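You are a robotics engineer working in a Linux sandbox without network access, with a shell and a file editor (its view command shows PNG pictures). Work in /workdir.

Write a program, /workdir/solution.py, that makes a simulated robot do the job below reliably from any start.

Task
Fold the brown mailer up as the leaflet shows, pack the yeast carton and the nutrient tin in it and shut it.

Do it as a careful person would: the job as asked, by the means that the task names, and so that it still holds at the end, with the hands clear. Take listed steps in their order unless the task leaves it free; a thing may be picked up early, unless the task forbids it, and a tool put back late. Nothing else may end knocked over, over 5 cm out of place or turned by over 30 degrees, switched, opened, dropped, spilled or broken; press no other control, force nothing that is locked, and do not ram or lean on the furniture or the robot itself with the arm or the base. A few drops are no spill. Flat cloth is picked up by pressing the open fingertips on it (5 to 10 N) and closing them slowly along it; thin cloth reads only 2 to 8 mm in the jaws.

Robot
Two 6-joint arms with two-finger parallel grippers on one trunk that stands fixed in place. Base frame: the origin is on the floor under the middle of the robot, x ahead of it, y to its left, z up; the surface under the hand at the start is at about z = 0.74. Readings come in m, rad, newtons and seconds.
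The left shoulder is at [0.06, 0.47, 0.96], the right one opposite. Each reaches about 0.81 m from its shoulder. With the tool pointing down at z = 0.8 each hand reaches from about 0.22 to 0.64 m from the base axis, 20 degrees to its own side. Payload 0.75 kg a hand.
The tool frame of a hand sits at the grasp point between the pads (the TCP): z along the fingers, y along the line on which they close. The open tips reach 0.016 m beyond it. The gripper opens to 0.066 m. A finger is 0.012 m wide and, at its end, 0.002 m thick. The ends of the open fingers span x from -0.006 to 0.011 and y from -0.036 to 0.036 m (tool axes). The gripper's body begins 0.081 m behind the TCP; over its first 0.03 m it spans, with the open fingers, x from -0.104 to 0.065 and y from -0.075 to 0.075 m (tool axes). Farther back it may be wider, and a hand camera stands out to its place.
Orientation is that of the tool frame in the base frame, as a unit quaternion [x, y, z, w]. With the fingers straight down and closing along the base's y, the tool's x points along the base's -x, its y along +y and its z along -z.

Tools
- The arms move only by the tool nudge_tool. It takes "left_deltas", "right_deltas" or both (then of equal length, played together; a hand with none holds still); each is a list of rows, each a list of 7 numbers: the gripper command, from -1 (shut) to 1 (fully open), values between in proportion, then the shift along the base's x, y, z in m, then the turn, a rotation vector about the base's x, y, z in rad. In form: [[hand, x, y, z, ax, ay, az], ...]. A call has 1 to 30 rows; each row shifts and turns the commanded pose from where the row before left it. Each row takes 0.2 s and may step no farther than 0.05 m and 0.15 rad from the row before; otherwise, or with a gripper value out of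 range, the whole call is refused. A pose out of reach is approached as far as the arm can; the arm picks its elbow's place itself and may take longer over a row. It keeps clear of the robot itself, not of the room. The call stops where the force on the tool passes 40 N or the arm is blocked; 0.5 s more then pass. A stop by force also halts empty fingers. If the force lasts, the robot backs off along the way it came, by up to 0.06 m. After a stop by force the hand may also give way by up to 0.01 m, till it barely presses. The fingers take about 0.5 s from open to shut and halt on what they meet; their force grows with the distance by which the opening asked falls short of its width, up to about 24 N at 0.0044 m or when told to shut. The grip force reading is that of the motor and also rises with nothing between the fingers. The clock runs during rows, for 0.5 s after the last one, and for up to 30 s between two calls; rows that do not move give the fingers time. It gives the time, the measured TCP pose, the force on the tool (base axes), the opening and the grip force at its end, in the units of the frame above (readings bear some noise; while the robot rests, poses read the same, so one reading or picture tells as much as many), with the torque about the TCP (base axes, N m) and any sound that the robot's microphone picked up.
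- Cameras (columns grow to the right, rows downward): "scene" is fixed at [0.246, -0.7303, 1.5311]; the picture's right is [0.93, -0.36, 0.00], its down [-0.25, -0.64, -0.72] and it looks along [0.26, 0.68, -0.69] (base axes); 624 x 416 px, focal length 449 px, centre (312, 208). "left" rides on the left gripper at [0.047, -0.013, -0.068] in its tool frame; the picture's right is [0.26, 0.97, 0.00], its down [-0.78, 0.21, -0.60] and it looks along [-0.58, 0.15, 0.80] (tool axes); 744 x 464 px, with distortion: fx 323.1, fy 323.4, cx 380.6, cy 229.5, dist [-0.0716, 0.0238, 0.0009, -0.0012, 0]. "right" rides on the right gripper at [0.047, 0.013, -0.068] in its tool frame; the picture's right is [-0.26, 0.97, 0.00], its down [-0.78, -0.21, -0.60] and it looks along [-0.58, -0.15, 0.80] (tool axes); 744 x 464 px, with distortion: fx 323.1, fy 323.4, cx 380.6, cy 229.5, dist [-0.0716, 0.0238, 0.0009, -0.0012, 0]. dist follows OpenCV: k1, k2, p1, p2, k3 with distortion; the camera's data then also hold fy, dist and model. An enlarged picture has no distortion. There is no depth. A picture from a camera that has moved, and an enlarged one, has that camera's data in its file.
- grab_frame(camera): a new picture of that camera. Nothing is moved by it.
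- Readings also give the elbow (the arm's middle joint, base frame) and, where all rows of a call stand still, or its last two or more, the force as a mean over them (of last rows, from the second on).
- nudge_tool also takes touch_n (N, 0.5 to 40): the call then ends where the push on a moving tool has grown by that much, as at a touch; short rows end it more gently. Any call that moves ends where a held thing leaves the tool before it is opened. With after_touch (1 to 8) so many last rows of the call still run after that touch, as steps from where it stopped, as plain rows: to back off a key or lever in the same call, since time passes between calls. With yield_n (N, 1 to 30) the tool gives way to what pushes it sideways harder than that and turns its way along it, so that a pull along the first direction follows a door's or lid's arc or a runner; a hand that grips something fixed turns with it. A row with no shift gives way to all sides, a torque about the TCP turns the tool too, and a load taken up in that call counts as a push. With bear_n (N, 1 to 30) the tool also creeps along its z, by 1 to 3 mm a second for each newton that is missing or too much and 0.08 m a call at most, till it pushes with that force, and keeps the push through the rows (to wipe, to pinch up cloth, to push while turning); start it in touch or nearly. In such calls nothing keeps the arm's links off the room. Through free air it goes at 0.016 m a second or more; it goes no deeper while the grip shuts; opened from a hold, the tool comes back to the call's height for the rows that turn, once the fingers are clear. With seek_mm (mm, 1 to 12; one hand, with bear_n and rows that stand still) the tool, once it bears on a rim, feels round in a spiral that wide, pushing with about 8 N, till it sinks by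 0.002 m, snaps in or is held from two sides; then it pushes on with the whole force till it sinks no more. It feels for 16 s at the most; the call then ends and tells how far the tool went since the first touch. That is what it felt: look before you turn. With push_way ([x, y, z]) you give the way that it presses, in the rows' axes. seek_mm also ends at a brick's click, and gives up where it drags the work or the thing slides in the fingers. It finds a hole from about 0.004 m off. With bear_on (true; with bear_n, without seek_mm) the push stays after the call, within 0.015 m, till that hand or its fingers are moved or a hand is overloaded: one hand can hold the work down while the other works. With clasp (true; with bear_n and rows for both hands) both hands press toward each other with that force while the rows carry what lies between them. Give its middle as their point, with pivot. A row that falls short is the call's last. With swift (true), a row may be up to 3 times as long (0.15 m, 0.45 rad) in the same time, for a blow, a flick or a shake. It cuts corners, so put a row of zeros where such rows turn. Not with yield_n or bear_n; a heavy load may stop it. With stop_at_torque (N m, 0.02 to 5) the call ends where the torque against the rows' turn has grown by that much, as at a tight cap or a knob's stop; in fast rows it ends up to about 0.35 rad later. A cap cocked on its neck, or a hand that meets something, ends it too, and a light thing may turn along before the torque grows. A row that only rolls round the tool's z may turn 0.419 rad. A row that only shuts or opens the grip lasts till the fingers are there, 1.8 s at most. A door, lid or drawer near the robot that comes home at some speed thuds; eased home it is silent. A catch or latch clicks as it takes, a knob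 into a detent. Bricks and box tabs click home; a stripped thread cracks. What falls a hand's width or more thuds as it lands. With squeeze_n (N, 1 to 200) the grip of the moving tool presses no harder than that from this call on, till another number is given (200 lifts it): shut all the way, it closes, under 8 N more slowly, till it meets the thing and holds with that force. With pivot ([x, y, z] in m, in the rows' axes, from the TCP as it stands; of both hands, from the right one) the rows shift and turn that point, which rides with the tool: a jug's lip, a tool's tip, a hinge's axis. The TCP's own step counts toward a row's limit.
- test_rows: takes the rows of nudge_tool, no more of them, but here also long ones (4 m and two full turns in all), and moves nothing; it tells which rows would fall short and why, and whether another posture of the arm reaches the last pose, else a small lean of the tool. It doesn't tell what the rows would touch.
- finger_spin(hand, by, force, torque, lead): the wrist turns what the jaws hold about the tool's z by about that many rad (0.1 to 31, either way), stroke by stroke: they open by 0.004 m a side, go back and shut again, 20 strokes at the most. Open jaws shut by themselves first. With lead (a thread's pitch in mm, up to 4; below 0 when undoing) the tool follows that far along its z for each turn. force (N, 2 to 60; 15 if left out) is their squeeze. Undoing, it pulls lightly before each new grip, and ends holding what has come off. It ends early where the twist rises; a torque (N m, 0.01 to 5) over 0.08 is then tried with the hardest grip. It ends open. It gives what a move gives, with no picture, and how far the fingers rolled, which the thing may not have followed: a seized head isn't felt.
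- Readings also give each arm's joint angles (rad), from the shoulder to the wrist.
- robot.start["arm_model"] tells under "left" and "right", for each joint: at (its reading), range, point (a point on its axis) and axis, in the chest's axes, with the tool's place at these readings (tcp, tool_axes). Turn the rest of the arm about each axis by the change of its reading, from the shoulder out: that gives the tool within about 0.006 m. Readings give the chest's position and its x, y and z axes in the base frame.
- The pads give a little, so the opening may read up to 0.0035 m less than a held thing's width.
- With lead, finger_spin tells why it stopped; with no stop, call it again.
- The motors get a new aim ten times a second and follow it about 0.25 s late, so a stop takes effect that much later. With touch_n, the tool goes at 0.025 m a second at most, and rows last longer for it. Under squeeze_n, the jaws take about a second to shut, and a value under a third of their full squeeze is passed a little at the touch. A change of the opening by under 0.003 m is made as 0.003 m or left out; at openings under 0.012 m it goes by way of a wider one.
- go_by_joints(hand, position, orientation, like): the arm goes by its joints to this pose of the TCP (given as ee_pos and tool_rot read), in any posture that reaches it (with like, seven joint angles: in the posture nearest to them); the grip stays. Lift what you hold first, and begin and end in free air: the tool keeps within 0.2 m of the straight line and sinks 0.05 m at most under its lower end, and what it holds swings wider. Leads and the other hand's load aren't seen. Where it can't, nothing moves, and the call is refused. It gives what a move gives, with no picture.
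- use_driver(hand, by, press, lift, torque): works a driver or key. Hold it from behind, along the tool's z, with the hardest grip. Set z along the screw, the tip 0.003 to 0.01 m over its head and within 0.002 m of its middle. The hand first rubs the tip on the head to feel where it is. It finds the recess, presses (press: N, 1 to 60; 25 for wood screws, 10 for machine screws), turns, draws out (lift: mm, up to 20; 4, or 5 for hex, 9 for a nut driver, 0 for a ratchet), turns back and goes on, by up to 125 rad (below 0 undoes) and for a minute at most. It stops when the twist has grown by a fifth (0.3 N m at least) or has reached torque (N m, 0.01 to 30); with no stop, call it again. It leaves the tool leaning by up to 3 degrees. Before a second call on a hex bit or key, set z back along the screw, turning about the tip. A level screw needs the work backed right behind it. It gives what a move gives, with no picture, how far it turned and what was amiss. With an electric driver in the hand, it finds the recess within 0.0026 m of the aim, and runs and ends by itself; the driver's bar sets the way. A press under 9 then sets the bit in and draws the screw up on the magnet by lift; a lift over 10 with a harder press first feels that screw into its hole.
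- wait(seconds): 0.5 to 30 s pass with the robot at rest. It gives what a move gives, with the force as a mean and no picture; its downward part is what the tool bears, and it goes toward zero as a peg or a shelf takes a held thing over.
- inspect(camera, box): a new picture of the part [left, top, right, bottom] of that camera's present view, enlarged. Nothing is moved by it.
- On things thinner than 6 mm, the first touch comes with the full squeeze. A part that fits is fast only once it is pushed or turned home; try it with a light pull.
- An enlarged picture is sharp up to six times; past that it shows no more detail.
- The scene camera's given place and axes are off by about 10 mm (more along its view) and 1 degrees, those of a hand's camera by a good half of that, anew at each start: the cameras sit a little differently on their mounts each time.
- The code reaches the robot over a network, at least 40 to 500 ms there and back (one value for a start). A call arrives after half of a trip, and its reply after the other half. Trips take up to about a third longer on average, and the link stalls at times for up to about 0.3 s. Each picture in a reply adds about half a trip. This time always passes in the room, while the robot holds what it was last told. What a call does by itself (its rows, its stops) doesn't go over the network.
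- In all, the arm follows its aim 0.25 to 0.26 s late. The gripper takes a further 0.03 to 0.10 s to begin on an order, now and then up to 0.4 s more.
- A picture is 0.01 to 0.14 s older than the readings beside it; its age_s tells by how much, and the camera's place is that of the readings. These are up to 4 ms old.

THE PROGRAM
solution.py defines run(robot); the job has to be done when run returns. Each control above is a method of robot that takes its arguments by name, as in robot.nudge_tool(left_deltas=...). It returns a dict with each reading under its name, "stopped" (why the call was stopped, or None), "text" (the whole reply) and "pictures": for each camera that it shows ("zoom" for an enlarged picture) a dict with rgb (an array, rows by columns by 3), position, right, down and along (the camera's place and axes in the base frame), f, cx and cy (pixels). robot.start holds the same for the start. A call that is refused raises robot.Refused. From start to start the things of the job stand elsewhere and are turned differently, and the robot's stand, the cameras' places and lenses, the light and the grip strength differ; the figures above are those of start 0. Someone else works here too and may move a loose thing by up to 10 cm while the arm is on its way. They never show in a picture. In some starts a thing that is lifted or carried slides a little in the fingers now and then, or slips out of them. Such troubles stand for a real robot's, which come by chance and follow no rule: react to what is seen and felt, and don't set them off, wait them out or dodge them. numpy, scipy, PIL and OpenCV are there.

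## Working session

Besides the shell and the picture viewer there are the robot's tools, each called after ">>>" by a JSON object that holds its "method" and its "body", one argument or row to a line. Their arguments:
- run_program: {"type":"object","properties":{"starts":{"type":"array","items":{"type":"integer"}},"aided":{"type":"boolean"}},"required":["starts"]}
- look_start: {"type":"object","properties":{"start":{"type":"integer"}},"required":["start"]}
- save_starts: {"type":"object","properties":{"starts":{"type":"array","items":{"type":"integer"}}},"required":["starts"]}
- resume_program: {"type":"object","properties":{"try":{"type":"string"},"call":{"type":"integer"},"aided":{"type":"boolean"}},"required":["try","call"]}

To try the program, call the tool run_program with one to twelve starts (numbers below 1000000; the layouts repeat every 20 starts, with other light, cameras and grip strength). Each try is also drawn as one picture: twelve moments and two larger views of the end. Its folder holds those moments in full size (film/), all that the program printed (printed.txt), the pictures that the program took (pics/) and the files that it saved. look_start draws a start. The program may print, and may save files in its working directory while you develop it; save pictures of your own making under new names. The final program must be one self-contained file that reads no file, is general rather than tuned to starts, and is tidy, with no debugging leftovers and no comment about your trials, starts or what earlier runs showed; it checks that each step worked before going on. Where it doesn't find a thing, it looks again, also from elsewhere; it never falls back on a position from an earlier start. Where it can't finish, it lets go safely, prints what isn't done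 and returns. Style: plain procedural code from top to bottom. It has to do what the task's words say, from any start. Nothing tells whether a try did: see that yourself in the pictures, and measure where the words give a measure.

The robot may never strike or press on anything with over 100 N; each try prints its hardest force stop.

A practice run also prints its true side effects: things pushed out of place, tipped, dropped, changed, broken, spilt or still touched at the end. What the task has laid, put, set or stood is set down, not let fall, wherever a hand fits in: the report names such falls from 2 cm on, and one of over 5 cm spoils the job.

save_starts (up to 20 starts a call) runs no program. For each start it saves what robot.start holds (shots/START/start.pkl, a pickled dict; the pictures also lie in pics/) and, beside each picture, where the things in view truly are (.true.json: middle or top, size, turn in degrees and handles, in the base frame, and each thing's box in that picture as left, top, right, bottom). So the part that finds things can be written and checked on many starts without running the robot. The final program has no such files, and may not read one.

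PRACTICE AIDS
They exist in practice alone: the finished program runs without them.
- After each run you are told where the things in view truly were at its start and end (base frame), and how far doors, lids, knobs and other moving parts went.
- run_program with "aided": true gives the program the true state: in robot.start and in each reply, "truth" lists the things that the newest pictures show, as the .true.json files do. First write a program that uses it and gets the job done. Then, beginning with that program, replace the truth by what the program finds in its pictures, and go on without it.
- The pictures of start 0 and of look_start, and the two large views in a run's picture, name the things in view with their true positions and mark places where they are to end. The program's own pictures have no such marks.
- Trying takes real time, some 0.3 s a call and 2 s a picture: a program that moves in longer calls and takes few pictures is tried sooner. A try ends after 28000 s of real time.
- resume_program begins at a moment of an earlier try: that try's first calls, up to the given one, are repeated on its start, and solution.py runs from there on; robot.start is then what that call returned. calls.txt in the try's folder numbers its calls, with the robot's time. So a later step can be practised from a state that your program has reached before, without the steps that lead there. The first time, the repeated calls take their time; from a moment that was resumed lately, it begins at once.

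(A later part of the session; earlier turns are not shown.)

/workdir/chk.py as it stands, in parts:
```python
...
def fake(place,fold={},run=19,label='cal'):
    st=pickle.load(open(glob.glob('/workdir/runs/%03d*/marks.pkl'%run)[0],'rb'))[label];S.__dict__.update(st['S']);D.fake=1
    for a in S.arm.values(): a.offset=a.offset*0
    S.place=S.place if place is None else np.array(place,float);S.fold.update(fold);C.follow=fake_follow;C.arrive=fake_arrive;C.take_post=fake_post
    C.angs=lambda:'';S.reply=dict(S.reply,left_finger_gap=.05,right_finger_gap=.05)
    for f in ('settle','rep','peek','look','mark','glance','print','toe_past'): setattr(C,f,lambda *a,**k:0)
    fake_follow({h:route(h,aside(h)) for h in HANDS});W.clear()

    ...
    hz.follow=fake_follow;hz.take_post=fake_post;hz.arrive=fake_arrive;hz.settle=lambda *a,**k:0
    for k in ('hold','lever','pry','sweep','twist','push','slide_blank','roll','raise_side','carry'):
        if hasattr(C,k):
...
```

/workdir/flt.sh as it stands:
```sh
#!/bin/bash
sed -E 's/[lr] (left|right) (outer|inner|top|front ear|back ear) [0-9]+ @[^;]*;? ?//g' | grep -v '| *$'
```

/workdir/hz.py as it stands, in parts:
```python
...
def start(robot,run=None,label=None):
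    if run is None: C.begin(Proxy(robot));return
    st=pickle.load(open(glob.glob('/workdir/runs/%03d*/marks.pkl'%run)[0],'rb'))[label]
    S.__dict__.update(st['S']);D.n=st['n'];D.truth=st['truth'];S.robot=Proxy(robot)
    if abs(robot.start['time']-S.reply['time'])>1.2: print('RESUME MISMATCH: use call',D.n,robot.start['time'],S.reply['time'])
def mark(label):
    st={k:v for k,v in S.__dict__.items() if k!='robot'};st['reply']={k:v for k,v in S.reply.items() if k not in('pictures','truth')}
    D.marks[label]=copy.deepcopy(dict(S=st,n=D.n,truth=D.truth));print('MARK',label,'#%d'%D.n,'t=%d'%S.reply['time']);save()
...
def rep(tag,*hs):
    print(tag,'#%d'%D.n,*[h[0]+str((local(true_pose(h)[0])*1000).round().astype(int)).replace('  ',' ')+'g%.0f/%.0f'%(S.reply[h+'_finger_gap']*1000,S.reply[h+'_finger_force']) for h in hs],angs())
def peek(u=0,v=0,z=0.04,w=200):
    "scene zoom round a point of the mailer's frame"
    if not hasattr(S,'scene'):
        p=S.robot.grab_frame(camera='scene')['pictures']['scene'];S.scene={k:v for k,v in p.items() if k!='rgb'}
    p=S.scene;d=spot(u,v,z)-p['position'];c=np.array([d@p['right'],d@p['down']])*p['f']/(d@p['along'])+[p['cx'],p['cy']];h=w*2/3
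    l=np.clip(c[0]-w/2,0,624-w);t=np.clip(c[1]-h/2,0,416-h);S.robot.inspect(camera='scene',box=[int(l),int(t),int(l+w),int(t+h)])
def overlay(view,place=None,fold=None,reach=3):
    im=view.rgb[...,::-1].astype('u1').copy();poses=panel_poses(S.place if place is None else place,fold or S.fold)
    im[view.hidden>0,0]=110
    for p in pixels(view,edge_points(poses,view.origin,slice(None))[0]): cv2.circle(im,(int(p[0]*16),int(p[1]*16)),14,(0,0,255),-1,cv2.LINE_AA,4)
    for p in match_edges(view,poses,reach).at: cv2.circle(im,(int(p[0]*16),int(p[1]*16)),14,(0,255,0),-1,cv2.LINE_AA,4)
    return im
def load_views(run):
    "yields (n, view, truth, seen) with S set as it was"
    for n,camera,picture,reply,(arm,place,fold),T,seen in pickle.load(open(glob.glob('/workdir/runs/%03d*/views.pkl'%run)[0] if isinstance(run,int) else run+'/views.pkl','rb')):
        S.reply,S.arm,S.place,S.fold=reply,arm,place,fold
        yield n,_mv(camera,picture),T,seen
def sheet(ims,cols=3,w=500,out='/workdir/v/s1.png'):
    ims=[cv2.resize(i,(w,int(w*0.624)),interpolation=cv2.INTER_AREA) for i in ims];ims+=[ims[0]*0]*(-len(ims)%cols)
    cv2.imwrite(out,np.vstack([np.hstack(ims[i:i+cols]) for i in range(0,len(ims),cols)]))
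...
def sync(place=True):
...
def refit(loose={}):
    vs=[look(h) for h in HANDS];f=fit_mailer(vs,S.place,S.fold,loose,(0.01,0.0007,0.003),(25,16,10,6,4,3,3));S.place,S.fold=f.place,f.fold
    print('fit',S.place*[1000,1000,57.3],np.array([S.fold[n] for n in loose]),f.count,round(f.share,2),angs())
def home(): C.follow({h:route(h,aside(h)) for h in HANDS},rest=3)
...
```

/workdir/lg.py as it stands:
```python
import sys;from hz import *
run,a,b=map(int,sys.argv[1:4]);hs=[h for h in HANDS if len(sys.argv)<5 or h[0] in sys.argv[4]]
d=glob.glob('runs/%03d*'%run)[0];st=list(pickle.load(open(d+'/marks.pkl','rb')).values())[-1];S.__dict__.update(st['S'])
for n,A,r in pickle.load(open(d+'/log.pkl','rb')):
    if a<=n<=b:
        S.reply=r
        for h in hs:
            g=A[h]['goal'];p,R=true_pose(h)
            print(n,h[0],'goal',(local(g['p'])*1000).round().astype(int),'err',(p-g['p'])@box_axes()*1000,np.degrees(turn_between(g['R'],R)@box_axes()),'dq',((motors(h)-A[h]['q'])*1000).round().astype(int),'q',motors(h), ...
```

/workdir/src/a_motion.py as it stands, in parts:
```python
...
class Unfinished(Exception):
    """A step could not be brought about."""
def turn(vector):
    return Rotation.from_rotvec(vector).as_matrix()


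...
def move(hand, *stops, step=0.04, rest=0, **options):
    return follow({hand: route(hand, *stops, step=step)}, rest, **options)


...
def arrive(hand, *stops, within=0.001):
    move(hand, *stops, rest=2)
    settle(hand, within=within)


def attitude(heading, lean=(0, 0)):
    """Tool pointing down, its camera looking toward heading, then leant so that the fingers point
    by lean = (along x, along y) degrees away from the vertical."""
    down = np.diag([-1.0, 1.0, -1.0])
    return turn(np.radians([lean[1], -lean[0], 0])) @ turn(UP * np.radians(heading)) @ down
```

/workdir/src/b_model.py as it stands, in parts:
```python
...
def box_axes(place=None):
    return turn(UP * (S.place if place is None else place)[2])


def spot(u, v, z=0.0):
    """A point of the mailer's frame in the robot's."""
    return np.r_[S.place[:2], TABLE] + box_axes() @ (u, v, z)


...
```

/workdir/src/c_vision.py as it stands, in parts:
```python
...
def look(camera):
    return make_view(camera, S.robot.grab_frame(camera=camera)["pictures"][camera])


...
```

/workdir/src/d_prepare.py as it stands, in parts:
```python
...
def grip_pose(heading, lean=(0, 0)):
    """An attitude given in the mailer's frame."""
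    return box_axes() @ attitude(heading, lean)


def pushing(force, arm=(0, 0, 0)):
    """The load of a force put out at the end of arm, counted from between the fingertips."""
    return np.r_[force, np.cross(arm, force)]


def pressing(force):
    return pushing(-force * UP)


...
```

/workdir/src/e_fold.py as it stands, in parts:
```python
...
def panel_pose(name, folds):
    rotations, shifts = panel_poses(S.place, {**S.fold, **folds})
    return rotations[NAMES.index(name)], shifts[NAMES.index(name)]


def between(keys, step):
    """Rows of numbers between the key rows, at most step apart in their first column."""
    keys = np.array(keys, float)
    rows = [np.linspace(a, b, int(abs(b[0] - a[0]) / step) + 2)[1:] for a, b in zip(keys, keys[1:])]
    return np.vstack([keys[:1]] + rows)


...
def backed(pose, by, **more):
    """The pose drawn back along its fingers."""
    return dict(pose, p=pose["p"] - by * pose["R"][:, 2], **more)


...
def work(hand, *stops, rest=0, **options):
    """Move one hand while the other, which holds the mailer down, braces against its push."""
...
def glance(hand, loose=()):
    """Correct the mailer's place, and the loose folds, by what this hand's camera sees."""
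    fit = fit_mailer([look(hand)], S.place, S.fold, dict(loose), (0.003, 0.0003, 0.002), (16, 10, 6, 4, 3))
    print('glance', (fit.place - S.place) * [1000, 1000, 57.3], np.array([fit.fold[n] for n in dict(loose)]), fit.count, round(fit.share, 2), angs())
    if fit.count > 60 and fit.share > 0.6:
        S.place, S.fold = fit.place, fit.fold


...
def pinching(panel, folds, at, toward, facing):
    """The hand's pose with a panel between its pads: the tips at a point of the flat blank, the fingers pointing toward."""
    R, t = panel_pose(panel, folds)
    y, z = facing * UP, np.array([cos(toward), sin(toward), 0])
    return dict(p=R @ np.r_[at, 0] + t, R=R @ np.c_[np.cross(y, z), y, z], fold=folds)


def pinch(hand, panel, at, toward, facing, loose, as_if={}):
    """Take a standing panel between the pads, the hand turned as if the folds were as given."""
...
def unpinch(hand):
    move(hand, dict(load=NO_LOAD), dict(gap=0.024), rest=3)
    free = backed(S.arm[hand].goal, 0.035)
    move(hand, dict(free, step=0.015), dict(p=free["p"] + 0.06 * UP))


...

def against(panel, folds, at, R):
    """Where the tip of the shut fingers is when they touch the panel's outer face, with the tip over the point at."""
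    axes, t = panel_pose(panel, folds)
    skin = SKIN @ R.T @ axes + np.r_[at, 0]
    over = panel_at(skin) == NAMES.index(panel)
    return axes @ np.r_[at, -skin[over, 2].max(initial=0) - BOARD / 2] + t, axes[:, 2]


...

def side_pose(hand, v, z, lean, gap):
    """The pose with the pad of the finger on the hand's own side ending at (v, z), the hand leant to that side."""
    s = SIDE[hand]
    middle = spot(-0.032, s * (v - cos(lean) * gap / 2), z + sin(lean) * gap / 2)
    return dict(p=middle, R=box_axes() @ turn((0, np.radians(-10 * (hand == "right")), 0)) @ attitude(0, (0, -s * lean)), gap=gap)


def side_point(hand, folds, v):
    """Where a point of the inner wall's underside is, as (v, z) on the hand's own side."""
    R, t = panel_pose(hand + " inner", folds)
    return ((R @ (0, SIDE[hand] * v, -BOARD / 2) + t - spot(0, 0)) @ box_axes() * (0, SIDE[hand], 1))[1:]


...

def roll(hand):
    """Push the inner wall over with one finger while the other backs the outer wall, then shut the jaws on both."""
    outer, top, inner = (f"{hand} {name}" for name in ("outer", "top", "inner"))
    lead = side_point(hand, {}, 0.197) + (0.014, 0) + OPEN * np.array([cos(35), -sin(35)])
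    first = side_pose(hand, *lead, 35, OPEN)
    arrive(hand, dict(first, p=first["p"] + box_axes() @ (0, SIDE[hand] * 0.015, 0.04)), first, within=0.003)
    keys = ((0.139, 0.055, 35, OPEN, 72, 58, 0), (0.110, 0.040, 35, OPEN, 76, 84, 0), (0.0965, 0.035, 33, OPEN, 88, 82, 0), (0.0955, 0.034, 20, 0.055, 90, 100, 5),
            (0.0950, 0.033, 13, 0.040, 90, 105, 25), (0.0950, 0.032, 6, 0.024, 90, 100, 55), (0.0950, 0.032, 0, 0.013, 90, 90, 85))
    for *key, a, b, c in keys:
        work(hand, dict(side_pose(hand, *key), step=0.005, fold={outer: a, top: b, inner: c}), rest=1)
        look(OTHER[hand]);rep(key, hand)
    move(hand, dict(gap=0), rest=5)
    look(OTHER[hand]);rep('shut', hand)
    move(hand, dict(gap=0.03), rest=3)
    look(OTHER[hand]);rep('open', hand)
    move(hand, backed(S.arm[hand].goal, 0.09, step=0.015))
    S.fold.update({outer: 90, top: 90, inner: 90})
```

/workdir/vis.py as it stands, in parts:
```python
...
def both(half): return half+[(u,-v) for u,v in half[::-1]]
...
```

```bash
cd /workdir
python3 - <<'E'
s=open('src/e_fold.py').read()
a=s.index('def side_point(hand');b=s.index('def roll(hand):')
new='''def side_folds(hand, wall, slope, bow):
    """A side's folds, from the outer wall's angle, the inner wall's slope and the fold of its own crease."""
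    return {hand + " outer": wall, hand + " top": slope - wall - bow, hand + " inner": bow}


def side_point(hand, folds, v):
    """Where a point of the inner wall's underside is, as (v, z) on the hand's own side."""
    R, t = panel_pose(hand + " inner", folds)
    return ((R @ (0, SIDE[hand] * v, -BOARD / 2) + t - spot(0, 0)) @ box_axes() * (0, SIDE[hand], 1))[1:]


def at_tab(hand, folds, lean, under, gap, clear=0.0, force=(0, 0)):
    """The pose with the outer finger's pad on the tab's edge, its tip under past it, pushing with force (inward, up)."""
    toe = side_point(hand, folds, 0.2218) - under * np.array([sin(lean), cos(lean)]) + (clear, 0)
    return dict(side_pose(hand, *toe, lean, gap), fold=folds, load=pushing(box_axes() @ (0, -SIDE[hand] * force[0], force[1])))


def pry_side(hand):
    """Bite on the tab of the flat inner wall and lift it by friction, so that it rests off the table."""
    beside = at_tab(hand, {}, 12, 0, OPEN, 0.004)
    arrive(hand, backed(beside, 0.09), backed(beside, 0.04), within=0.003)
    glance(hand)
    beside = at_tab(hand, {}, 12, 0, OPEN, 0.004)
    arrive(hand, backed(beside, 0.007, step=0.015), within=0.0015)
    move(hand, dict(beside, step=0.003), at_tab(hand, {}, 12, 0, OPEN, 0.004, (0, -4)), rest=1)
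    work(hand, dict(at_tab(hand, {}, 12, 0, OPEN, 0.004, (4, 0)), gap=0.04), rest=8, squeeze_n=4)
    keys = between([(0, 0, 0, 12, 0.058), (34, 4, 15, 14, 0.056), (49, 4, 16, 20, 0.045), (66, 4, 14, 32, 0.04)], 2)
    for part in np.array_split(keys, 2):
        work(hand, *[dict(at_tab(hand, side_folds(hand, wall, slope, bow), lean, 0, gap, force=(3, 1)), gap=0.04, step=0.005)
                     for slope, wall, bow, lean, gap in part], rest=1)
        look(OTHER[hand]);rep('pried', hand)
    move(hand, {}, rest=10)
    move(hand, dict(gap=OPEN), squeeze_n=200)
    move(hand, dict(backed(at_tab(hand, side_folds(hand, 0, 35, 5), 20, 0, OPEN, 0.006), 0.03), step=0.01))
    S.fold.update(side_folds(hand, 0, 26, 2))


def raise_side(hand):
    """Sweep the inner wall up, pinch it, and draw the outer wall upright by it."""
    outer, top, inner = (f"{hand} {name}" for name in ("outer", "top", "inner"))
    arrive(hand, backed(at_tab(hand, {}, 15, 0, OPEN, 0.006), 0.04), within=0.003)
    glance(hand, {top: 8})
    wall, bow, slope = S.fold[outer], S.fold[inner], S.fold[outer] + S.fold[top] + S.fold[inner]

    def posed(slope, lean, under, gap, wall=wall, **more):
        return at_tab(hand, side_folds(hand, wall, slope, bow), lean, under, gap, **more)

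    under = np.clip(side_point(hand, {}, 0.2218)[1] - 0.002, 0, 0.016)
    beside = posed(slope, 15, under, OPEN, clear=0.006)
    arrive(hand, backed(beside, under + 0.008, step=0.015), within=0.002)
    move(hand, dict(beside, step=0.004))
    work(hand, *[posed(*key, force=(1.5, 0.5)) for key in between([(slope, 15, under, OPEN), (max(slope, 48) + 1, 20, 0.018, 0.045), (max(slope, 68) + 2, 20, 0.026, 0.016)], 3)], rest=1)
    look(OTHER[hand]);rep('swept', hand)
    move(hand, dict(posed(70, 20, 0.026, BOARD), gap=0), rest=4)
    look(OTHER[hand]);rep('pinched', hand)
    if S.reply[hand + "_finger_gap"] < 0.0008:
        raise Unfinished("the inner wall was missed")
    for a, b in ((wall, 45), (45, 92)):
        work(hand, *[dict(posed(70 + angle * 0.27, 20 - angle * 0.27, 0.026, BOARD, angle, force=(1.5 * sin(angle), 1.5 * cos(angle))), gap=0) for angle in np.linspace(a, b, 10)], rest=1)
        look(OTHER[hand]);rep(b, hand)
    move(hand, {}, rest=18)
    move(hand, *[dict(posed(slope, 90 - slope, 0.026, BOARD, angle), gap=0) for angle, slope in np.linspace((92, 95), (55, 88), 6)])
    move(hand, dict(gap=0.03), rest=3)
    move(hand, backed(S.arm[hand].goal, 0.045, step=0.015))
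    S.fold.update(side_folds(hand, 53, 85, bow))


'''
s=s[:a]+new+s[b:]
open('src/e_fold.py','w').write(s)
s=open('chk.py').read()
s=s.replace("'raise_side','carry'","'raise_side','pry_side','carry'")
open('chk.py','w').write(s)
E
cat > solution.py <<'E'
import sys,re; sys.path.insert(0,'/workdir')
from hz import *
W={'front':3,'back':5,'lid':2}
@guarded
def run(robot):
    start(robot,42,'held')
    pry_side('left');raise_side('left');sync(0);mark('raised')
    if S.fold['left outer']<35: return
    roll('left');unpinch('right');home();sync(0);mark('left')
E
timeout 550 python3 chk.py | ./flt.sh
```

```text
(no output)
```

>>> {"method": "resume_program", "body": {
  "try": "042_start0",
  "call": 308,
  "aided": true
}}

```text
start 0: the program ran to its end; ended at 650 s after 51 calls; force stops 0; side effects: refill front is still touched; refill left inner is still touched; picture: runs/043_start0/film.png
truly, at the start (base frame, m): brown mailer middle [0.336, 0.055, 0.741], turned -100.0 degrees; yeast carton middle [0.536, 0.36, 0.749], turned -179.0 degrees; brown mailer inside top [0.34, 0.054, 0.743], turned -100.0 degrees; nutrient tin middle [0.466, -0.263, 0.749], turned 156.0 degrees; brown mailer left outer wall middle [0.357, 0.177, 0.741], turned to 0.0 degrees (shut 90.0, open 0.0); brown mailer left front ear middle [0.267, 0.186, 0.741], turned to -0.0 degrees (shut 90.0, open 0.0); brown mailer left wall top middle [0.363, 0.21, 0.741], turned to 0.0 degrees (shut 90.0, open 0.0); brown mailer left inner wall middle [0.369, 0.243, 0.741], turned to 0.0 degrees (shut 90.0, open 0.0); brown mailer front wall middle [0.245, 0.071, 0.741], turned to 0.0 degrees (shut 90.0, open 0.0); brown mailer left back ear middle [0.445, 0.155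, 0.741], turned to 0.0 degrees (shut 90.0, open 0.0); brown mailer right outer wall middle [0.314, -0.067, 0.741], turned to 0.0 degrees (shut 90.0, open 0.0); brown mailer right front ear middle [0.226, -0.045, 0.741], turned to -0.0 degrees (shut 90.0, open 0.0); brown mailer right wall top middle [0.309, -0.101, 0.741], turned to 0.0 degrees (shut 90.0, open 0.0); brown mailer right inner wall middle [0.303, -0.134, 0.741], turned to 0.0 degrees (shut 90.0, open 0.0); brown mailer back wall middle [0.427, 0.039, 0.741], turned to -0.0 degrees (shut 90.0, open 0.0); brown mailer right back ear middle [0.405, -0.076, 0.741], turned to 0.0 degrees (shut 90.0, open 0.0)
truly, at the end (base frame, m): brown mailer middle [0.357, 0.068, 0.742], turned -88.0 degrees; yeast carton middle [0.536, 0.36, 0.749], turned -179.0 degrees; brown mailer inside top [0.361, 0.068, 0.743], turned -88.0 degrees; nutrient tin middle [0.466, -0.263, 0.749], turned 156.0 degrees; brown mailer left inner wall middle [0.354, 0.162, 0.813], turned to 71.1 degrees (shut 90.0, open 0.0); brown mailer right front ear middle [0.326, -0.024, 0.772], turned to 87.4 degrees (shut 90.0, open 0.0); brown mailer front wall middle [0.295, 0.066, 0.772], turned to 89.2 degrees (shut 90.0, open 0.0); brown mailer left wall top middle [0.353, 0.19, 0.799], turned to 25.7 degrees (shut 90.0, open 0.0); brown mailer left front ear middle [0.319, 0.158, 0.772], turned to 87.4 degrees (shut 90.0, open 0.0); brown mailer left outer wall middle [0.353, 0.176, 0.769], turned to 62.1 degrees (shut 90.0, open 0.0); brown mailer left back ear middle [0.397, 0.162, 0.777], turned to 83.9 degrees (shut 90.0, open 0.0); brown mailer right outer wall middle [0.361, -0.056, 0.742], turned to 0.4 degrees (shut 90.0, open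 0.0); brown mailer right back ear middle [0.404, -0.023, 0.777], turned to 85.0 degrees (shut 90.0, open 0.0); brown mailer left lid wing middle [0.441, 0.176, 0.86], turned to 0.8 degrees (shut 90.0, open 0.0); brown mailer right wall top middle [0.362, -0.09, 0.742], turned to -0.0 degrees (shut 90.0, open 0.0); brown mailer back wall middle [0.427, 0.071, 0.771], turned to 73.5 degrees (shut 90.0, open 0.0)
truly, parts that move: brown mailer left outer wall turns from 90 (shut) to 0 (open) degrees: 0 at the start, -0.2 to 90.5 on the way, 62.1 at the end; brown mailer left front ear turns from 90 (shut) to 0 (open) degrees: -0 at the start, -0 to 90.1 on the way, 87.4 at the end; brown mailer left wall top turns from 90 (shut) to 0 (open) degrees: 0 at the start, 0 to 48.3 on the way, 25.7 at the end; brown mailer left inner wall turns from 90 (shut) to 0 (open) degrees: 0 at the start, -0.6 to 109.7 on the way, 71.1 at the end; brown mailer front wall turns from 90 (shut) to 0 (open) degrees: 0 at the start, 0 to 91.5 on the way, 89.2 at the end; brown mailer left back ear turns from 90 (shut) to 0 (open) degrees: 0 at the start, 0 to 98.8 on the way, 83.9 at the end; brown mailer right outer wall turns from 90 (shut) to 0 (open) degrees: 0 at the start, 0 to 4.5 on the way, 0.4 at the end; brown mailer right front ear turns from 90 (shut) to 0 (open) degrees: -0 at the start, -0 to 87.5 on the way, 87.4 at the end
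glance [-1.5  3.2  1.5] [] 102 0.94 B=70 F=90 lbe=84 lfe=86 rbe=85 rfe=88 @361,68,2
pried #315 l[-29 187 47]g50/3 B=70 F=89 lbe=84 lfe=86 liw=13 low=6 lwt=13 rbe=85 rfe=88 @361,67,2
pried #317 l[-32 164 79]g40/0 B=70 F=89 lbe=84 lfe=86 liw=1 lwt=7 rbe=85 rfe=88 @361,67,2
glance [ 0.3 -0.7 -0.1] [6.9] 117 1.0 B=70 F=89 lbe=84 lfe=86 liw=1 lwt=7 rbe=85 rfe=88 @361,67,2
swept #326 l[-33 163 42]g17/1 B=70 F=89 lbe=84 lfe=86 liw=15 low=16 lwt=28 rbe=85 rfe=88 @361,66,2
pinched #328 l[-34 164 40]g2/24 B=70 F=88 lbe=84 lfe=86 liw=22 low=14 lwt=30 rbe=85 rfe=88 @361,67,2 tilt1
45 #330 l[-34 143 84]g2/24 B=70 F=88 lbe=84 lfe=86 liw=14 low=41 lwt=21 rbe=85 rfe=88 row=4 @361,70,2 tilt4
92 #332 l[-34 89 101]g2/24 B=70 F=87 lbe=88 lfe=89 low=87 lwt=5 rbe=85 rfe=88 row=4 @361,68,2 tilt4
sync #337 B=70 F=88 Lid=8 lbe=84 lfe=86 liw=8 low=47 lwt=14 rbe=85 rfe=87 @359,67,3 tilt1 unseen ['Lid', 'Tk', 'rlw', 'riw']
MARK raised #337 t=621
[0.139, 0.055, 35, 0.066] #340 l[-31 112 74]g66/0 B=70 F=88 lbe=89 lfe=89 liw=8 low=88 lwt=15 rbe=85 rfe=87 @359,66,2 tilt1
[0.11, 0.04, 35, 0.066] #342 l[-30 83 59]g65/0 B=70 F=88 lbe=98 lfe=90 liw=20 low=90 lwt=48 rbe=85 rfe=87 @360,64,1
[0.0965, 0.035, 33, 0.066] #344 l[-29 69 55]g66/0 B=70 F=88 lbe=99 lfe=90 liw=35 low=90 lwt=48 rbe=85 rfe=87 @360,63,1
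[0.0955, 0.034, 20, 0.055] #346 l[-29 67 47]g54/1 B=70 F=88 lbe=94 lfe=90 liw=73 low=90 lwt=33 rbe=85 rfe=87 @360,63,1
[0.095, 0.033, 13, 0.04] #348 l[-29 70 44]g41/9 B=70 F=88 lbe=89 lfe=90 liw=99 low=89 lwt=20 rbe=85 rfe=87 @360,63,1
[0.095, 0.032, 6, 0.024] #350 l[-29 71 45]g38/22 B=71 F=88 lbe=89 lfe=90 liw=105 low=89 lwt=17 rbe=85 rfe=87 @360,63,1
[0.095, 0.032, 0, 0.013] #352 l[-29 72 46]g37/20 B=72 F=87 lbe=89 lfe=90 liw=107 low=90 lwt=17 rbe=85 rfe=87 @360,64,1
shut #354 l[-29 74 46]g35/24 B=73 F=87 lbe=89 lfe=90 liw=109 low=90 lwt=18 rbe=85 rfe=87 @360,64,1
open #356 l[-29 74 45]g34/25 B=73 F=87 lbe=89 lfe=90 liw=110 low=90 lwt=18 rbe=85 rfe=87 @360,64,1
STOP #357 stopped in row 4 (left hand): the held thing left the tool; the commanded pose is now the measured one
UNFINISHED a hand was stopped on its way ['run:9', 'roll:336', 'move:178', 'follow:173']
end #359 l[-31 89 83]g30/0 r[-66 -42 30]g3/5 B=74 F=89 lbe=84 lfe=87 liw=71 low=62 lwt=26 rbe=85 rfe=87 @357,68,2
```

```bash
cd /workdir; cat > sv.py <<'E'
"sv.py RUN n1 n2 ... : sheet of the views taken at these call numbers (o = overlay)"
from hz import *
run=int(sys.argv[1]);ov='o' in sys.argv;want=[int(a) for a in sys.argv[2:] if a.isdigit()]
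cols=int([a[1:] for a in sys.argv if a[0]=='c' and a[1:].isdigit()][0]) if any(a[0]=='c' and a[1:].isdigit() for a in sys.argv) else 2
ims=[]
for n,v,T,seen in load_views(run):
    if n in want:
        im=overlay(v) if ov else v.rgb[...,::-1].astype('u1').copy()
        cv2.putText(im,'%d %s'%(n,v.camera),(8,24),0,0.8,(0,255,255),2);ims.append(im)
sheet(ims,cols,1480//cols if cols>1 else 744)
E
python3 sv.py 43 342 346 352 359
```

```text
(no output)
```

View /workdir/v/s1.png

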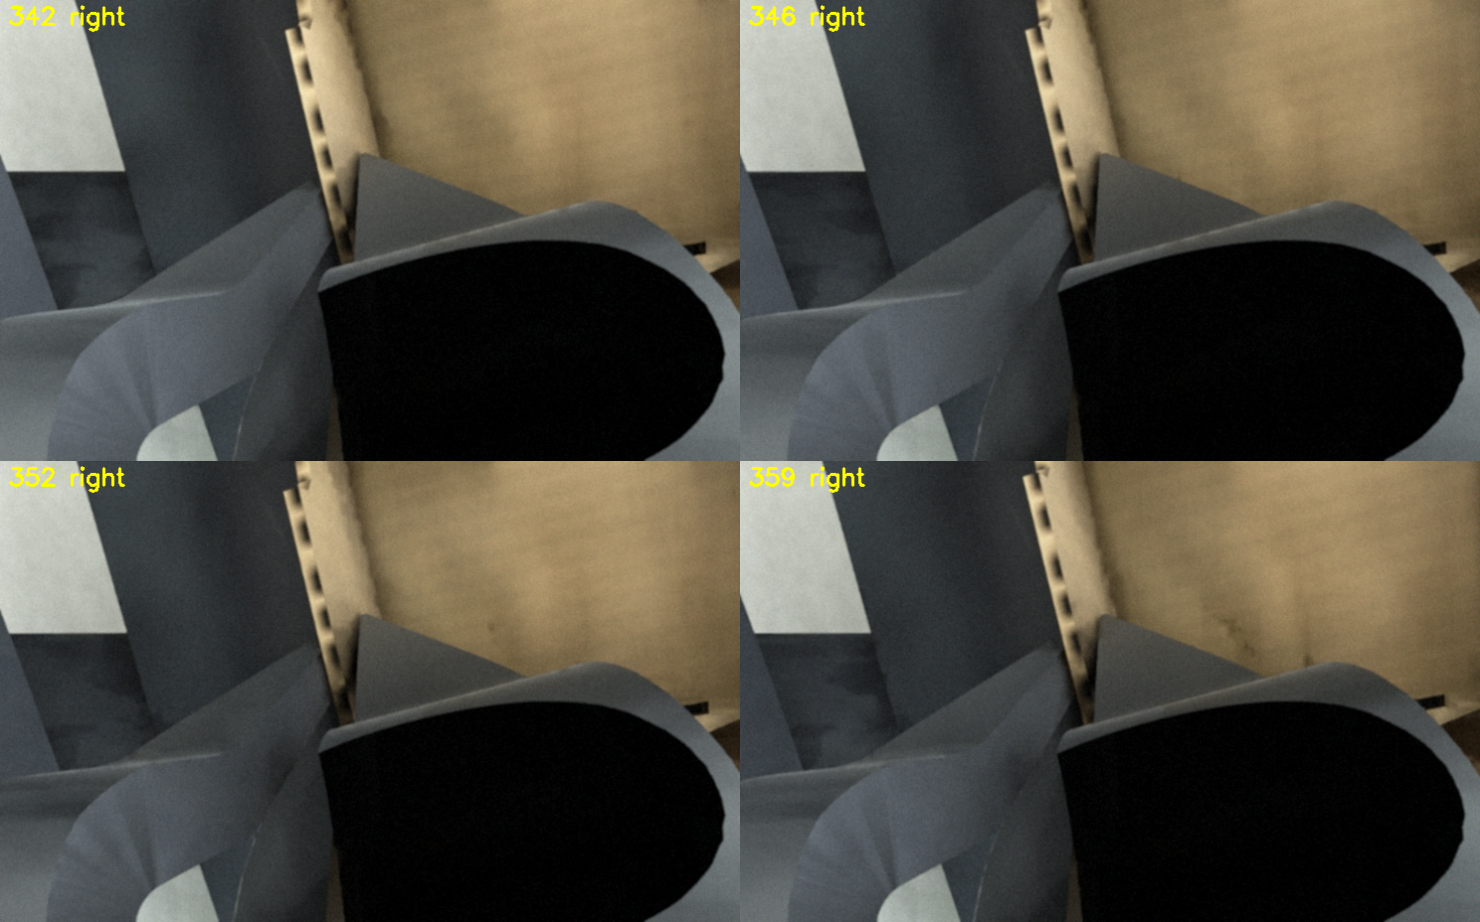

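```bash
cd /workdir; ls runs/043_start0/film runs/043_start0/pics | tr '\n' ' '; python3 lg.py 43 338 357 l
```

```text
runs/043_start0/film: 00_555s.png 01_555s.png 02_587s.png 03_587s.png 04_587s.png 05_618s.png 06_618s.png 07_621s.png 08_621s.png 09_621s.png 10_650s.png 11_650s.png  runs/043_start0/pics: 367_left.json 367_left.png 372_right.json 372_right.png 375_right.json 375_right.png 380_left.json 380_left.png 384_right.json 384_right.png 386_right.json 386_right.png 388_right.json 388_right.png 390_right.json 390_right.png 396_scene.json 396_scene.png 399_right.json 399_right.png 401_right.json 401_right.png 403_right.json 403_right.png 405_right.json 405_right.png 407_right.json 407_right.png 409_right.json 409_right.png 411_right.json 411_right.png 413_right.json 413_right.png 415_right.json 415_right.png 417_left.json 417_left.png 418_right.json 418_right.png 338 l goal [-32 193  66] err [-1.   1.  -1.1] [-0.  -0.3  0. ] dq [ -1  -1   9  15  -7 -20] q [ 0.3  0.2  2.4  1.2  0.6 -0.6] F [ 3 -1  4] g66/0
339 l goal [-32 112  74] err [ 0.6  0.4 -0.4] [ 0.2  0.  -0.4] dq [ -2   3  -6 -15   4   7] q [ 0.5  0.3  2.2  1.2  0.6 -0.4] F [-7  7  3] g66/0
341 l goal [-32  83  59] err [2.2 0.5 0.3] [-0.2 -0.1  0.2] dq [-5  2 -2  6  2 -7] q [ 0.6  0.3  2.2  1.3  0.5 -0.4] F [-6  9  5] g65/0
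343 l goal [-32  69  53] err [ 2.7 -0.   1.6] [-0.3 -0.3 -0.1] dq [-6 -1 -4  1  3 -8] q [ 0.7  0.4  2.1  1.2  0.5 -0.3] F [-7  9  6] g66/0
345 l goal [-32  70  43] err [ 2.9 -2.4  3.8] [-0.3 -0.4  0.1] dq [ 0 -4 -9 -8  3  9] q [0.8 0.4 2.  0.5 0.5 0.4] F [-6  8  4] g54/1
347 l goal [-32  76  37] err [ 3.3 -5.   6.9] [-0.7 -0.7 -0.1] dq [  3 -10 -12  -4   3   4] q [0.8 0.4 1.9 0.3 0.6 0.6] F [-8  6  9] g41/9
349 l goal [-32  83  33] err [  3.2 -11.9  12. ] [-1.7 -1.1 -0.1] dq [ 11 -17 -20   5   1   6] q [0.8 0.4 1.9 0.2 0.7 0.8] F [-7  3 13] g38/22
351 l goal [-32  88  32] err [  3.  -16.6  14.1] [-3.  -1.5  0.2] dq [ 13 -24 -17  17 -16   4] q [0.9 0.5 1.8 0.1 0.8 0.9] F [-6 -1 12] g37/20
353 l goal [-32  88  32] err [  2.8 -15.   13.6] [-2.2 -1.1 -0. ] dq [ 13 -19 -25  11   2   5] q [0.9 0.5 1.8 0.1 0.8 0.9] F [-6  0 12] g35/24
355 l goal [-32  88  32] err [  2.6 -14.2  13.3] [-1.9 -1.1 -0.3] dq [ 14 -19 -25   7   4   4] q [0.9 0.5 1.8 0.1 0.8 0.9] F [-5  0 14] g34/25
357 l goal [-32  88 122] err [  1.1   0.9 -39. ] [ 0.5  0.  -0.1] dq [  -1   73   35   -6 -100    1] q [0.8 0.4 1.8 0.  1.  0.9] F [ 0  0 -1] g30/0
```

View /workdir/runs/043_start0/film.png

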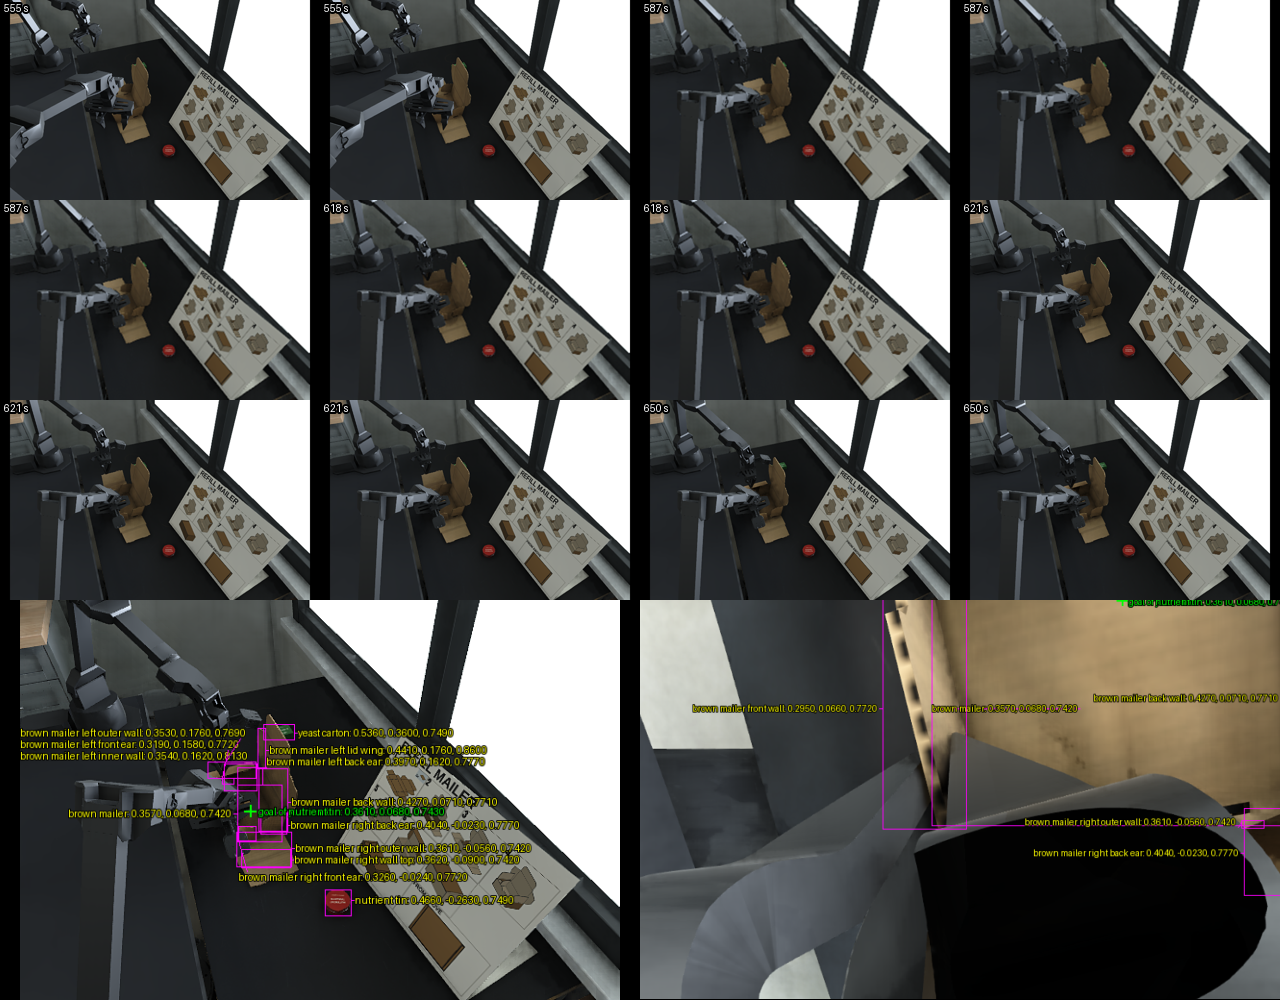

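```bash
cd /workdir
python3 - <<'E'
s=open('src/e_fold.py').read()
a=s.index('def side_pose(hand');b=s.index('def side_folds(')
s=s[:a]+'''def side_pose(hand, v, z, lean, gap, pitch=0):
    """The pose with the pad of the finger on the hand's own side ending at (v, z), the hand leant to that side
    and pitched toward the robot."""
    s, pitch = SIDE[hand], max(pitch, 10 * (hand == "right"))
    middle = spot(-0.032 + 0.03 * sin(pitch) * (v < 0.15), s * (v - cos(lean) * gap / 2), z + sin(lean) * gap / 2)
    return dict(p=middle, R=box_axes() @ attitude(0, (0, -s * lean)) @ turn((0, np.radians(-pitch), 0)), gap=gap)


'''+s[b:]
a=s.index('def roll(hand):')
s=s[:a]+'''def roll(hand):
    """Push the inner wall over with one finger while the other backs the outer wall, then shut the jaws on both."""
    outer, top, inner = (f"{hand} {name}" for name in ("outer", "top", "inner"))
    lead = side_point(hand, {}, 0.197) + (0.014, 0) + OPEN * np.array([cos(35), -sin(35)])
    first = side_pose(hand, *lead, 35, OPEN)
    arrive(hand, dict(first, p=first["p"] + box_axes() @ (0, SIDE[hand] * 0.015, 0.04)), first, within=0.003)
    keys = ((0.139, 0.055, 35, OPEN, 0, 88, 15, 8), (0.110, 0.040, 35, OPEN, 3, 90, 48, 20), (0.0965, 0.035, 31, OPEN, 10, 90, 55, 30), (0.0955, 0.034, 18, 0.055, 20, 90, 70, 45),
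            (0.0950, 0.032, 10, 0.040, 26, 90, 80, 55), (0.0950, 0.029, 4, 0.024, 28, 90, 90, 65), (0.0950, 0.027, 0, 0.013, 28, 90, 90, 85))
    for *key, a, b, c in keys:
        work(hand, dict(side_pose(hand, *key), step=0.005, fold={outer: a, top: b, inner: c}), rest=1)
        peek(0, 0.06 * SIDE[hand], 0.04, 120);rep(key[3], hand)
    move(hand, dict(gap=0), rest=5)
    look(hand);rep('shut', hand)
    move(hand, dict(gap=0.05), rest=3)
    look(hand);rep('open', hand)
    move(hand, backed(S.arm[hand].goal, 0.07, step=0.015))
    S.fold.update({outer: 90, top: 90, inner: 90})
'''
a=s.index('def against(panel')
s=s[:a]+'''def hold_back(hand):
    """Hold the back wall upright, and the tray down, by the ear on the hand's own side."""
    s, ear = SIDE[hand], hand + " back ear"
    grip = (0.089, s * 0.131), 180 + s * 32, s
    pinch(hand, ear, *grip, {"back": 5, ear: 5}, {"back": 88})
    move(hand, dict(pinching(ear, {"back": 90, ear: 72}, *grip), step=0.004), dict(load=pressing(12)))


'''+s[a:]
open('src/e_fold.py','w').write(s)
s=open('chk.py').read()
s=s.replace("'pry_side','carry'","'pry_side','hold_back','hold_front','carry'")
open('chk.py','w').write(s)
E
cat > solution.py <<'E'
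import sys,re; sys.path.insert(0,'/workdir')
from hz import *
W={'front':3,'back':5,'lid':2}
@guarded
def run(robot):
    start(robot,43,'raised')
    unpinch('right');home();sync(0);refit(W);mark('free')
    hold_back('right');sync(0);mark('held')
    roll('left');unpinch('right');home();sync(0);mark('left')
E
python3 - <<'E'
import sys;sys.path.insert(0,'/workdir')
from chk import *
fake(None,{},43,'raised')
for f in (1,-1):
    print(f,pinching('right back ear',{'back':90,'right back ear':90},(0.089,-0.131),148,f)['R'].round(2))
print(side_pose('left',0.095,0.03,0,0.01,28)['R'].round(2))
E
timeout 550 python3 chk.py | ./flt.sh
```

```text
1 [[-0.8 -0.   0.5]
 [-0.   1.   0. ]
 [-0.5  0.  -0.8]]
-1 [[ 0.8  0.   0.5]
 [ 0.  -1.   0. ]
 [ 0.5 -0.  -0.8]]
[[-0.9  0.   0.5]
 [ 0.   1.   0. ]
 [-0.5  0.  -0.9]]
hold_back right | r lid 6 @90 72; r right wing 1 @90 72; 
roll left | l joint 52 @j4 90 70 45; r right wing 9 @[  23 -103   29]; l left wing 5 @90 55 30; l lid 9 @90 70 45; l front 1 @[-18  88  27]; 
left | r right wing 9 @[  23 -103   29]
```

```bash
cd /workdir; python3 - <<'E'
s=open('src/e_fold.py').read()
s=s.replace("180 + s * 32, s","180 + s * 42, s").replace('{"back": 90, ear: 72}','{"back": 90, ear: 78}')
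s=s.replace("(0.0965, 0.035, 31, OPEN, 10, 90, 55, 30), (0.0955, 0.034, 18, 0.055, 20, 90, 70, 45)","(0.0965, 0.037, 30, OPEN, 10, 90, 55, 30), (0.0955, 0.04, 11, 0.052, 17, 90, 70, 45)")
s=s.replace("(0.0950, 0.032, 10, 0.040, 26, 90, 80, 55), (0.0950, 0.029, 4, 0.024, 28, 90, 90, 65)","(0.0950, 0.036, 3, 0.038, 25, 90, 80, 55), (0.0950, 0.031, 0, 0.024, 28, 90, 90, 65)")
s=s.replace("""    move(hand, backed(S.arm[hand].goal, 0.07, step=0.015))
    S.fold.update({outer: 90""","""    move(hand, dict(side_pose(hand, 0.115, 0.08, 0, 0.05, 28), step=0.015))
    S.fold.update({outer: 90""")
open('src/e_fold.py','w').write(s)
E
timeout 550 python3 chk.py | ./flt.sh
```

```text
hold_back right | r keepout 17 @[  4 -96  76]; 
roll left | l joint 136 @j4 90 70 45; l left wing 6 @90 55 30; l lid 1 @90 70 45; l tuck 0 @90 70 45; l front 1 @[-18  88  27]; 
left | r keepout 5 @[  -2 -103   55]; r front 8 @[ 21 -99  29]
```

```bash
cd /workdir; python3 - <<'E'
s=open('src/e_fold.py').read()
s=s.replace("180 + s * 42, s","180 + s * 37, s")
a=s.index('def side_pose(hand');b=s.index('def side_folds(')
s=s[:a]+'''def side_pose(hand, v, z, lean, gap):
    """The pose with the pad of the finger on the hand's own side ending at (v, z), the hand leant to that side."""
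    s = SIDE[hand]
    middle = spot(-0.032, s * (v - cos(lean) * gap / 2), z + sin(lean) * gap / 2)
    return dict(p=middle, R=box_axes() @ attitude(0, (0, -s * lean)) @ turn((0, np.radians(-10 * (hand == "right")), 0)), gap=gap)


'''+s[b:]
a=s.index('def roll(hand):')
s=s[:a]+'''def roll(hand):
    """Push the inner wall over with one finger while the other backs the outer wall, then shut the jaws on both."""
    s, (outer, top, inner) = SIDE[hand], (f"{hand} {name}" for name in ("outer", "top", "inner"))

    def leading(v, z, lean, gap):
        middle = spot(-0.018, s * (v + cos(lean) * gap / 2), z - sin(lean) * gap / 2)
        return dict(p=middle, R=box_axes() @ attitude(180, (0, -s * lean)) @ turn((0, np.radians(10), 0)), gap=gap)

    first = leading(*side_point(hand, {}, 0.2) + (0.018, 0), 3, OPEN)
    above = dict(first, p=first["p"] + 0.06 * UP)
    arrive(hand, dict(above, R=grip_pose(-s * 90)), above, first, within=0.003)
    keys = ((0.100, 0.100, 8, OPEN, 75, 15, 5), (0.072, 0.100, 13, OPEN, 90, 20, 10), (0.053, 0.087, 16, OPEN, 90, 45, 18), (0.044, 0.070, 18, OPEN, 90, 55, 30),
            (0.044, 0.053, 15, 0.054, 90, 65, 45), (0.056, 0.040, 8, 0.040, 90, 75, 58), (0.071, 0.032, 3, 0.024, 90, 85, 72), (0.082, 0.029, 0, 0.013, 90, 90, 85))
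    for *key, a, b, c in keys:
        work(hand, dict(leading(*key), step=0.005, fold={outer: a, top: b, inner: c}), rest=1)
        look(hand);rep(key[:2], hand)
    move(hand, dict(gap=0), rest=5)
    look(hand);rep('shut', hand)
    move(hand, dict(gap=0.05), rest=3)
    look(hand);rep('open', hand)
    move(hand, dict(leading(0.064, 0.085, 0, 0.05), step=0.015), dict(p=spot(-0.04, s * 0.17, 0.15)), dict(R=grip_pose(-s * 90)))
    S.fold.update({outer: 90, top: 90, inner: 90})
'''
s=s.replace("""    free = backed(S.arm[hand].goal, 0.035)
    move(hand, dict(free, step=0.015), dict(p=free["p"] + 0.06 * UP))""","""    free = backed(S.arm[hand].goal, 0.035)
    move(hand, dict(free, step=0.015), dict(p=free["p"] + 0.06 * UP))""")
open('src/e_fold.py','w').write(s)
E
timeout 550 python3 chk.py | ./flt.sh
```

```text
hold_back right | r right wing 11 @90 78; 
left | r keepout 13 @[   1 -103   57]; 
```

```bash
cd /workdir; sed -i 's/free = backed(S.arm\[hand\].goal, 0.035)/free = backed(S.arm[hand].goal, 0.025)/' src/e_fold.py; timeout 550 python3 chk.py | ./flt.sh
```

```text
hold_back right | r right wing 11 @90 78; 
left | r keepout 19 @[   7 -102   49]; 
```

>>> {"method": "resume_program", "body": {
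  "try": "043_start0",
  "call": 337,
  "aided": true
}}

```text
start 0: the program ran to its end; ended at 666 s after 28 calls; force stops 0; side effects: refill right back ear is still touched; refill left inner is still touched; refill right front ear is still touched; picture: runs/044_start0/film.png
truly, at the start (base frame, m): brown mailer middle [0.336, 0.055, 0.741], turned -100.0 degrees; yeast carton middle [0.536, 0.36, 0.749], turned -179.0 degrees; brown mailer inside top [0.34, 0.054, 0.743], turned -100.0 degrees; nutrient tin middle [0.466, -0.263, 0.749], turned 156.0 degrees; brown mailer left outer wall middle [0.357, 0.177, 0.741], turned to 0.0 degrees (shut 90.0, open 0.0); brown mailer left front ear middle [0.267, 0.186, 0.741], turned to -0.0 degrees (shut 90.0, open 0.0); brown mailer left wall top middle [0.363, 0.21, 0.741], turned to 0.0 degrees (shut 90.0, open 0.0); brown mailer left inner wall middle [0.369, 0.243, 0.741], turned to 0.0 degrees (shut 90.0, open 0.0); brown mailer front wall middle [0.245, 0.071, 0.741], turned to 0.0 degrees (shut 90.0, open 0.0); brown mailer left back ear middle [0.445, 0.155, 0.741], turned to 0.0 degrees (shut 90.0, open 0.0); brown mailer right outer wall middle [0.314, -0.067, 0.741], turned to 0.0 degrees (shut 90.0, open 0.0); brown mailer right front ear middle [0.226, -0.045, 0.741], turned to -0.0 degrees (shut 90.0, open 0.0); brown mailer right wall top middle [0.309, -0.101, 0.741], turned to 0.0 degrees (shut 90.0, open 0.0); brown mailer right inner wall middle [0.303, -0.134, 0.741], turned to 0.0 degrees (shut 90.0, open 0.0); brown mailer back wall middle [0.427, 0.039, 0.741], turned to -0.0 degrees (shut 90.0, open 0.0); brown mailer right back ear middle [0.405, -0.076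, 0.741], turned to 0.0 degrees (shut 90.0, open 0.0)
truly, at the end (base frame, m): brown mailer middle [0.356, 0.065, 0.741], turned -88.0 degrees; yeast carton middle [0.536, 0.36, 0.749], turned -179.0 degrees; brown mailer inside top [0.36, 0.065, 0.743], turned -88.0 degrees; nutrient tin middle [0.466, -0.263, 0.749], turned 156.0 degrees; brown mailer left wall top middle [0.352, 0.155, 0.802], turned to 93.5 degrees (shut 90.0, open 0.0); brown mailer right back ear middle [0.398, -0.03, 0.773], turned to 75.8 degrees (shut 90.0, open 0.0); brown mailer left inner wall middle [0.353, 0.138, 0.775], turned to 59.0 degrees (shut 90.0, open 0.0); brown mailer left outer wall middle [0.352, 0.158, 0.772], turned to 89.9 degrees (shut 90.0, open 0.0); brown mailer left front ear middle [0.316, 0.154, 0.773], turned to 89.6 degrees (shut 90.0, open 0.0); brown mailer right outer wall middle [0.362, -0.059, 0.742], turned to 0.6 degrees (shut 90.0, open 0.0); brown mailer right front ear middle [0.324, -0.029, 0.773], turned to 84.3 degrees (shut 90.0, open 0.0); brown mailer right wall top middle [0.363, -0.093, 0.742], turned to -0.0 degrees (shut 90.0, open 0.0); brown mailer right lid wing middle [0.424, -0.037, 0.863], turned to 0.0 degrees (shut 90.0, open 0.0); brown mailer front wall middle [0.293, 0.062, 0.772], turned to 86.0 degrees (shut 90.0, open 0.0); brown mailer right inner wall middle [0.365, -0.126, 0.743], turned to 0.1 degrees (shut 90.0, open 0.0); brown mailer left lid wing middle [0.415, 0.172, 0.863], turned to 0.8 degrees (shut 90.0, open 0.0)
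truly, parts that move: brown mailer left outer wall turns from 90 (shut) to 0 (open) degrees: 0 at the start, 0 to 90.4 on the way, 89.9 at the end; brown mailer left front ear turns from 90 (shut) to 0 (open) degrees: -0 at the start, -0 to 90.1 on the way, 89.6 at the end; brown mailer left wall top turns from 90 (shut) to 0 (open) degrees: 0 at the start, 0 to 93.5 on the way, 93.5 at the end; brown mailer left inner wall turns from 90 (shut) to 0 (open) degrees: 0 at the start, -0.6 to 59.1 on the way, 59 at the end; brown mailer front wall turns from 90 (shut) to 0 (open) degrees: 0 at the start, 0 to 89.5 on the way, 86 at the end; brown mailer left back ear turns from 90 (shut) to 0 (open) degrees: 0 at the start, 0 to 90.1 on the way, 89.6 at the end; brown mailer right outer wall turns from 90 (shut) to 0 (open) degrees: 0 at the start, 0 to 4.5 on the way, 0.6 at the end; brown mailer right front ear turns from 90 (shut) to 0 (open) degrees: -0 at the start, -0 to 87.5 on the way, 84.3 at the end
sync #341 B=70 F=84 Lid=8 lbe=84 lfe=86 liw=8 low=47 lwt=14 rbe=85 rfe=87 @359,67,2 unseen ['F', 'B', 'Lid', 'Tk']
fit [362.8  69.5   2.2] [84.1 70.5  7.1] 355 0.75 lbe=84 lfe=86 liw=8 low=47 lwt=14 rbe=85 rfe=87 @359,67,2
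MARK free #343 t=631
glance [ 0.7 -0.3  0.1] [70.7 87.2] 83 0.76 B=70 F=84 Lid=8 lfe=86 liw=8 rbe=85 rfe=87 @359,67,2
sync #349 B=85 F=85 Lid=8 lbe=84 lfe=86 liw=8 low=47 lwt=14 rbe=75 rfe=84 @357,66,3 unseen ['lfe', 'llw', 'low', 'lwt']
MARK held #349 t=643
[0.1, 0.1] #352 l[-19 132 94]g66/0 B=85 lbe=88 lfe=88 liw=10 low=79 lwt=17 rbe=75 rfe=84 @356,66,3
[0.072, 0.1] #354 l[-18 106 91]g66/0 B=85 lbe=90 lfe=90 liw=12 low=90 lwt=21 rbe=75 rfe=84 @356,66,3
[0.053, 0.087] #356 l[-19 86 77]g65/0 B=85 lbe=90 lfe=90 liw=20 low=90 lwt=43 rbe=75 rfe=84 @356,66,3
[0.044, 0.07] #358 l[-18 75 61]g66/0 F=86 lbe=90 lfe=90 liw=20 low=90 lwt=64 rbe=75 rfe=84 @356,66,3
[0.044, 0.053] #360 l[-18 70 47]g54/0 F=86 lbe=90 lfe=90 liw=20 low=90 lwt=83 rbe=75 rfe=84 @356,66,3
[0.056, 0.04] #362 l[-18 75 40]g38/1 F=86 lbe=90 lfe=90 liw=31 low=90 lwt=94 rbe=75 rfe=84 @356,66,3
STOP #363 stopped in row 4 (left hand): the held thing left the tool; the commanded pose is now the measured one
UNFINISHED a hand was stopped on its way ['run:9', 'roll:343', 'work:50', 'follow:173']
end #365 l[-18 82 34]g25/0 r[ 22 -100  29]g3/4 F=86 lbe=90 lfe=90 liw=59 low=90 lwt=94 rbe=76 rfe=84 @356,65,2
```

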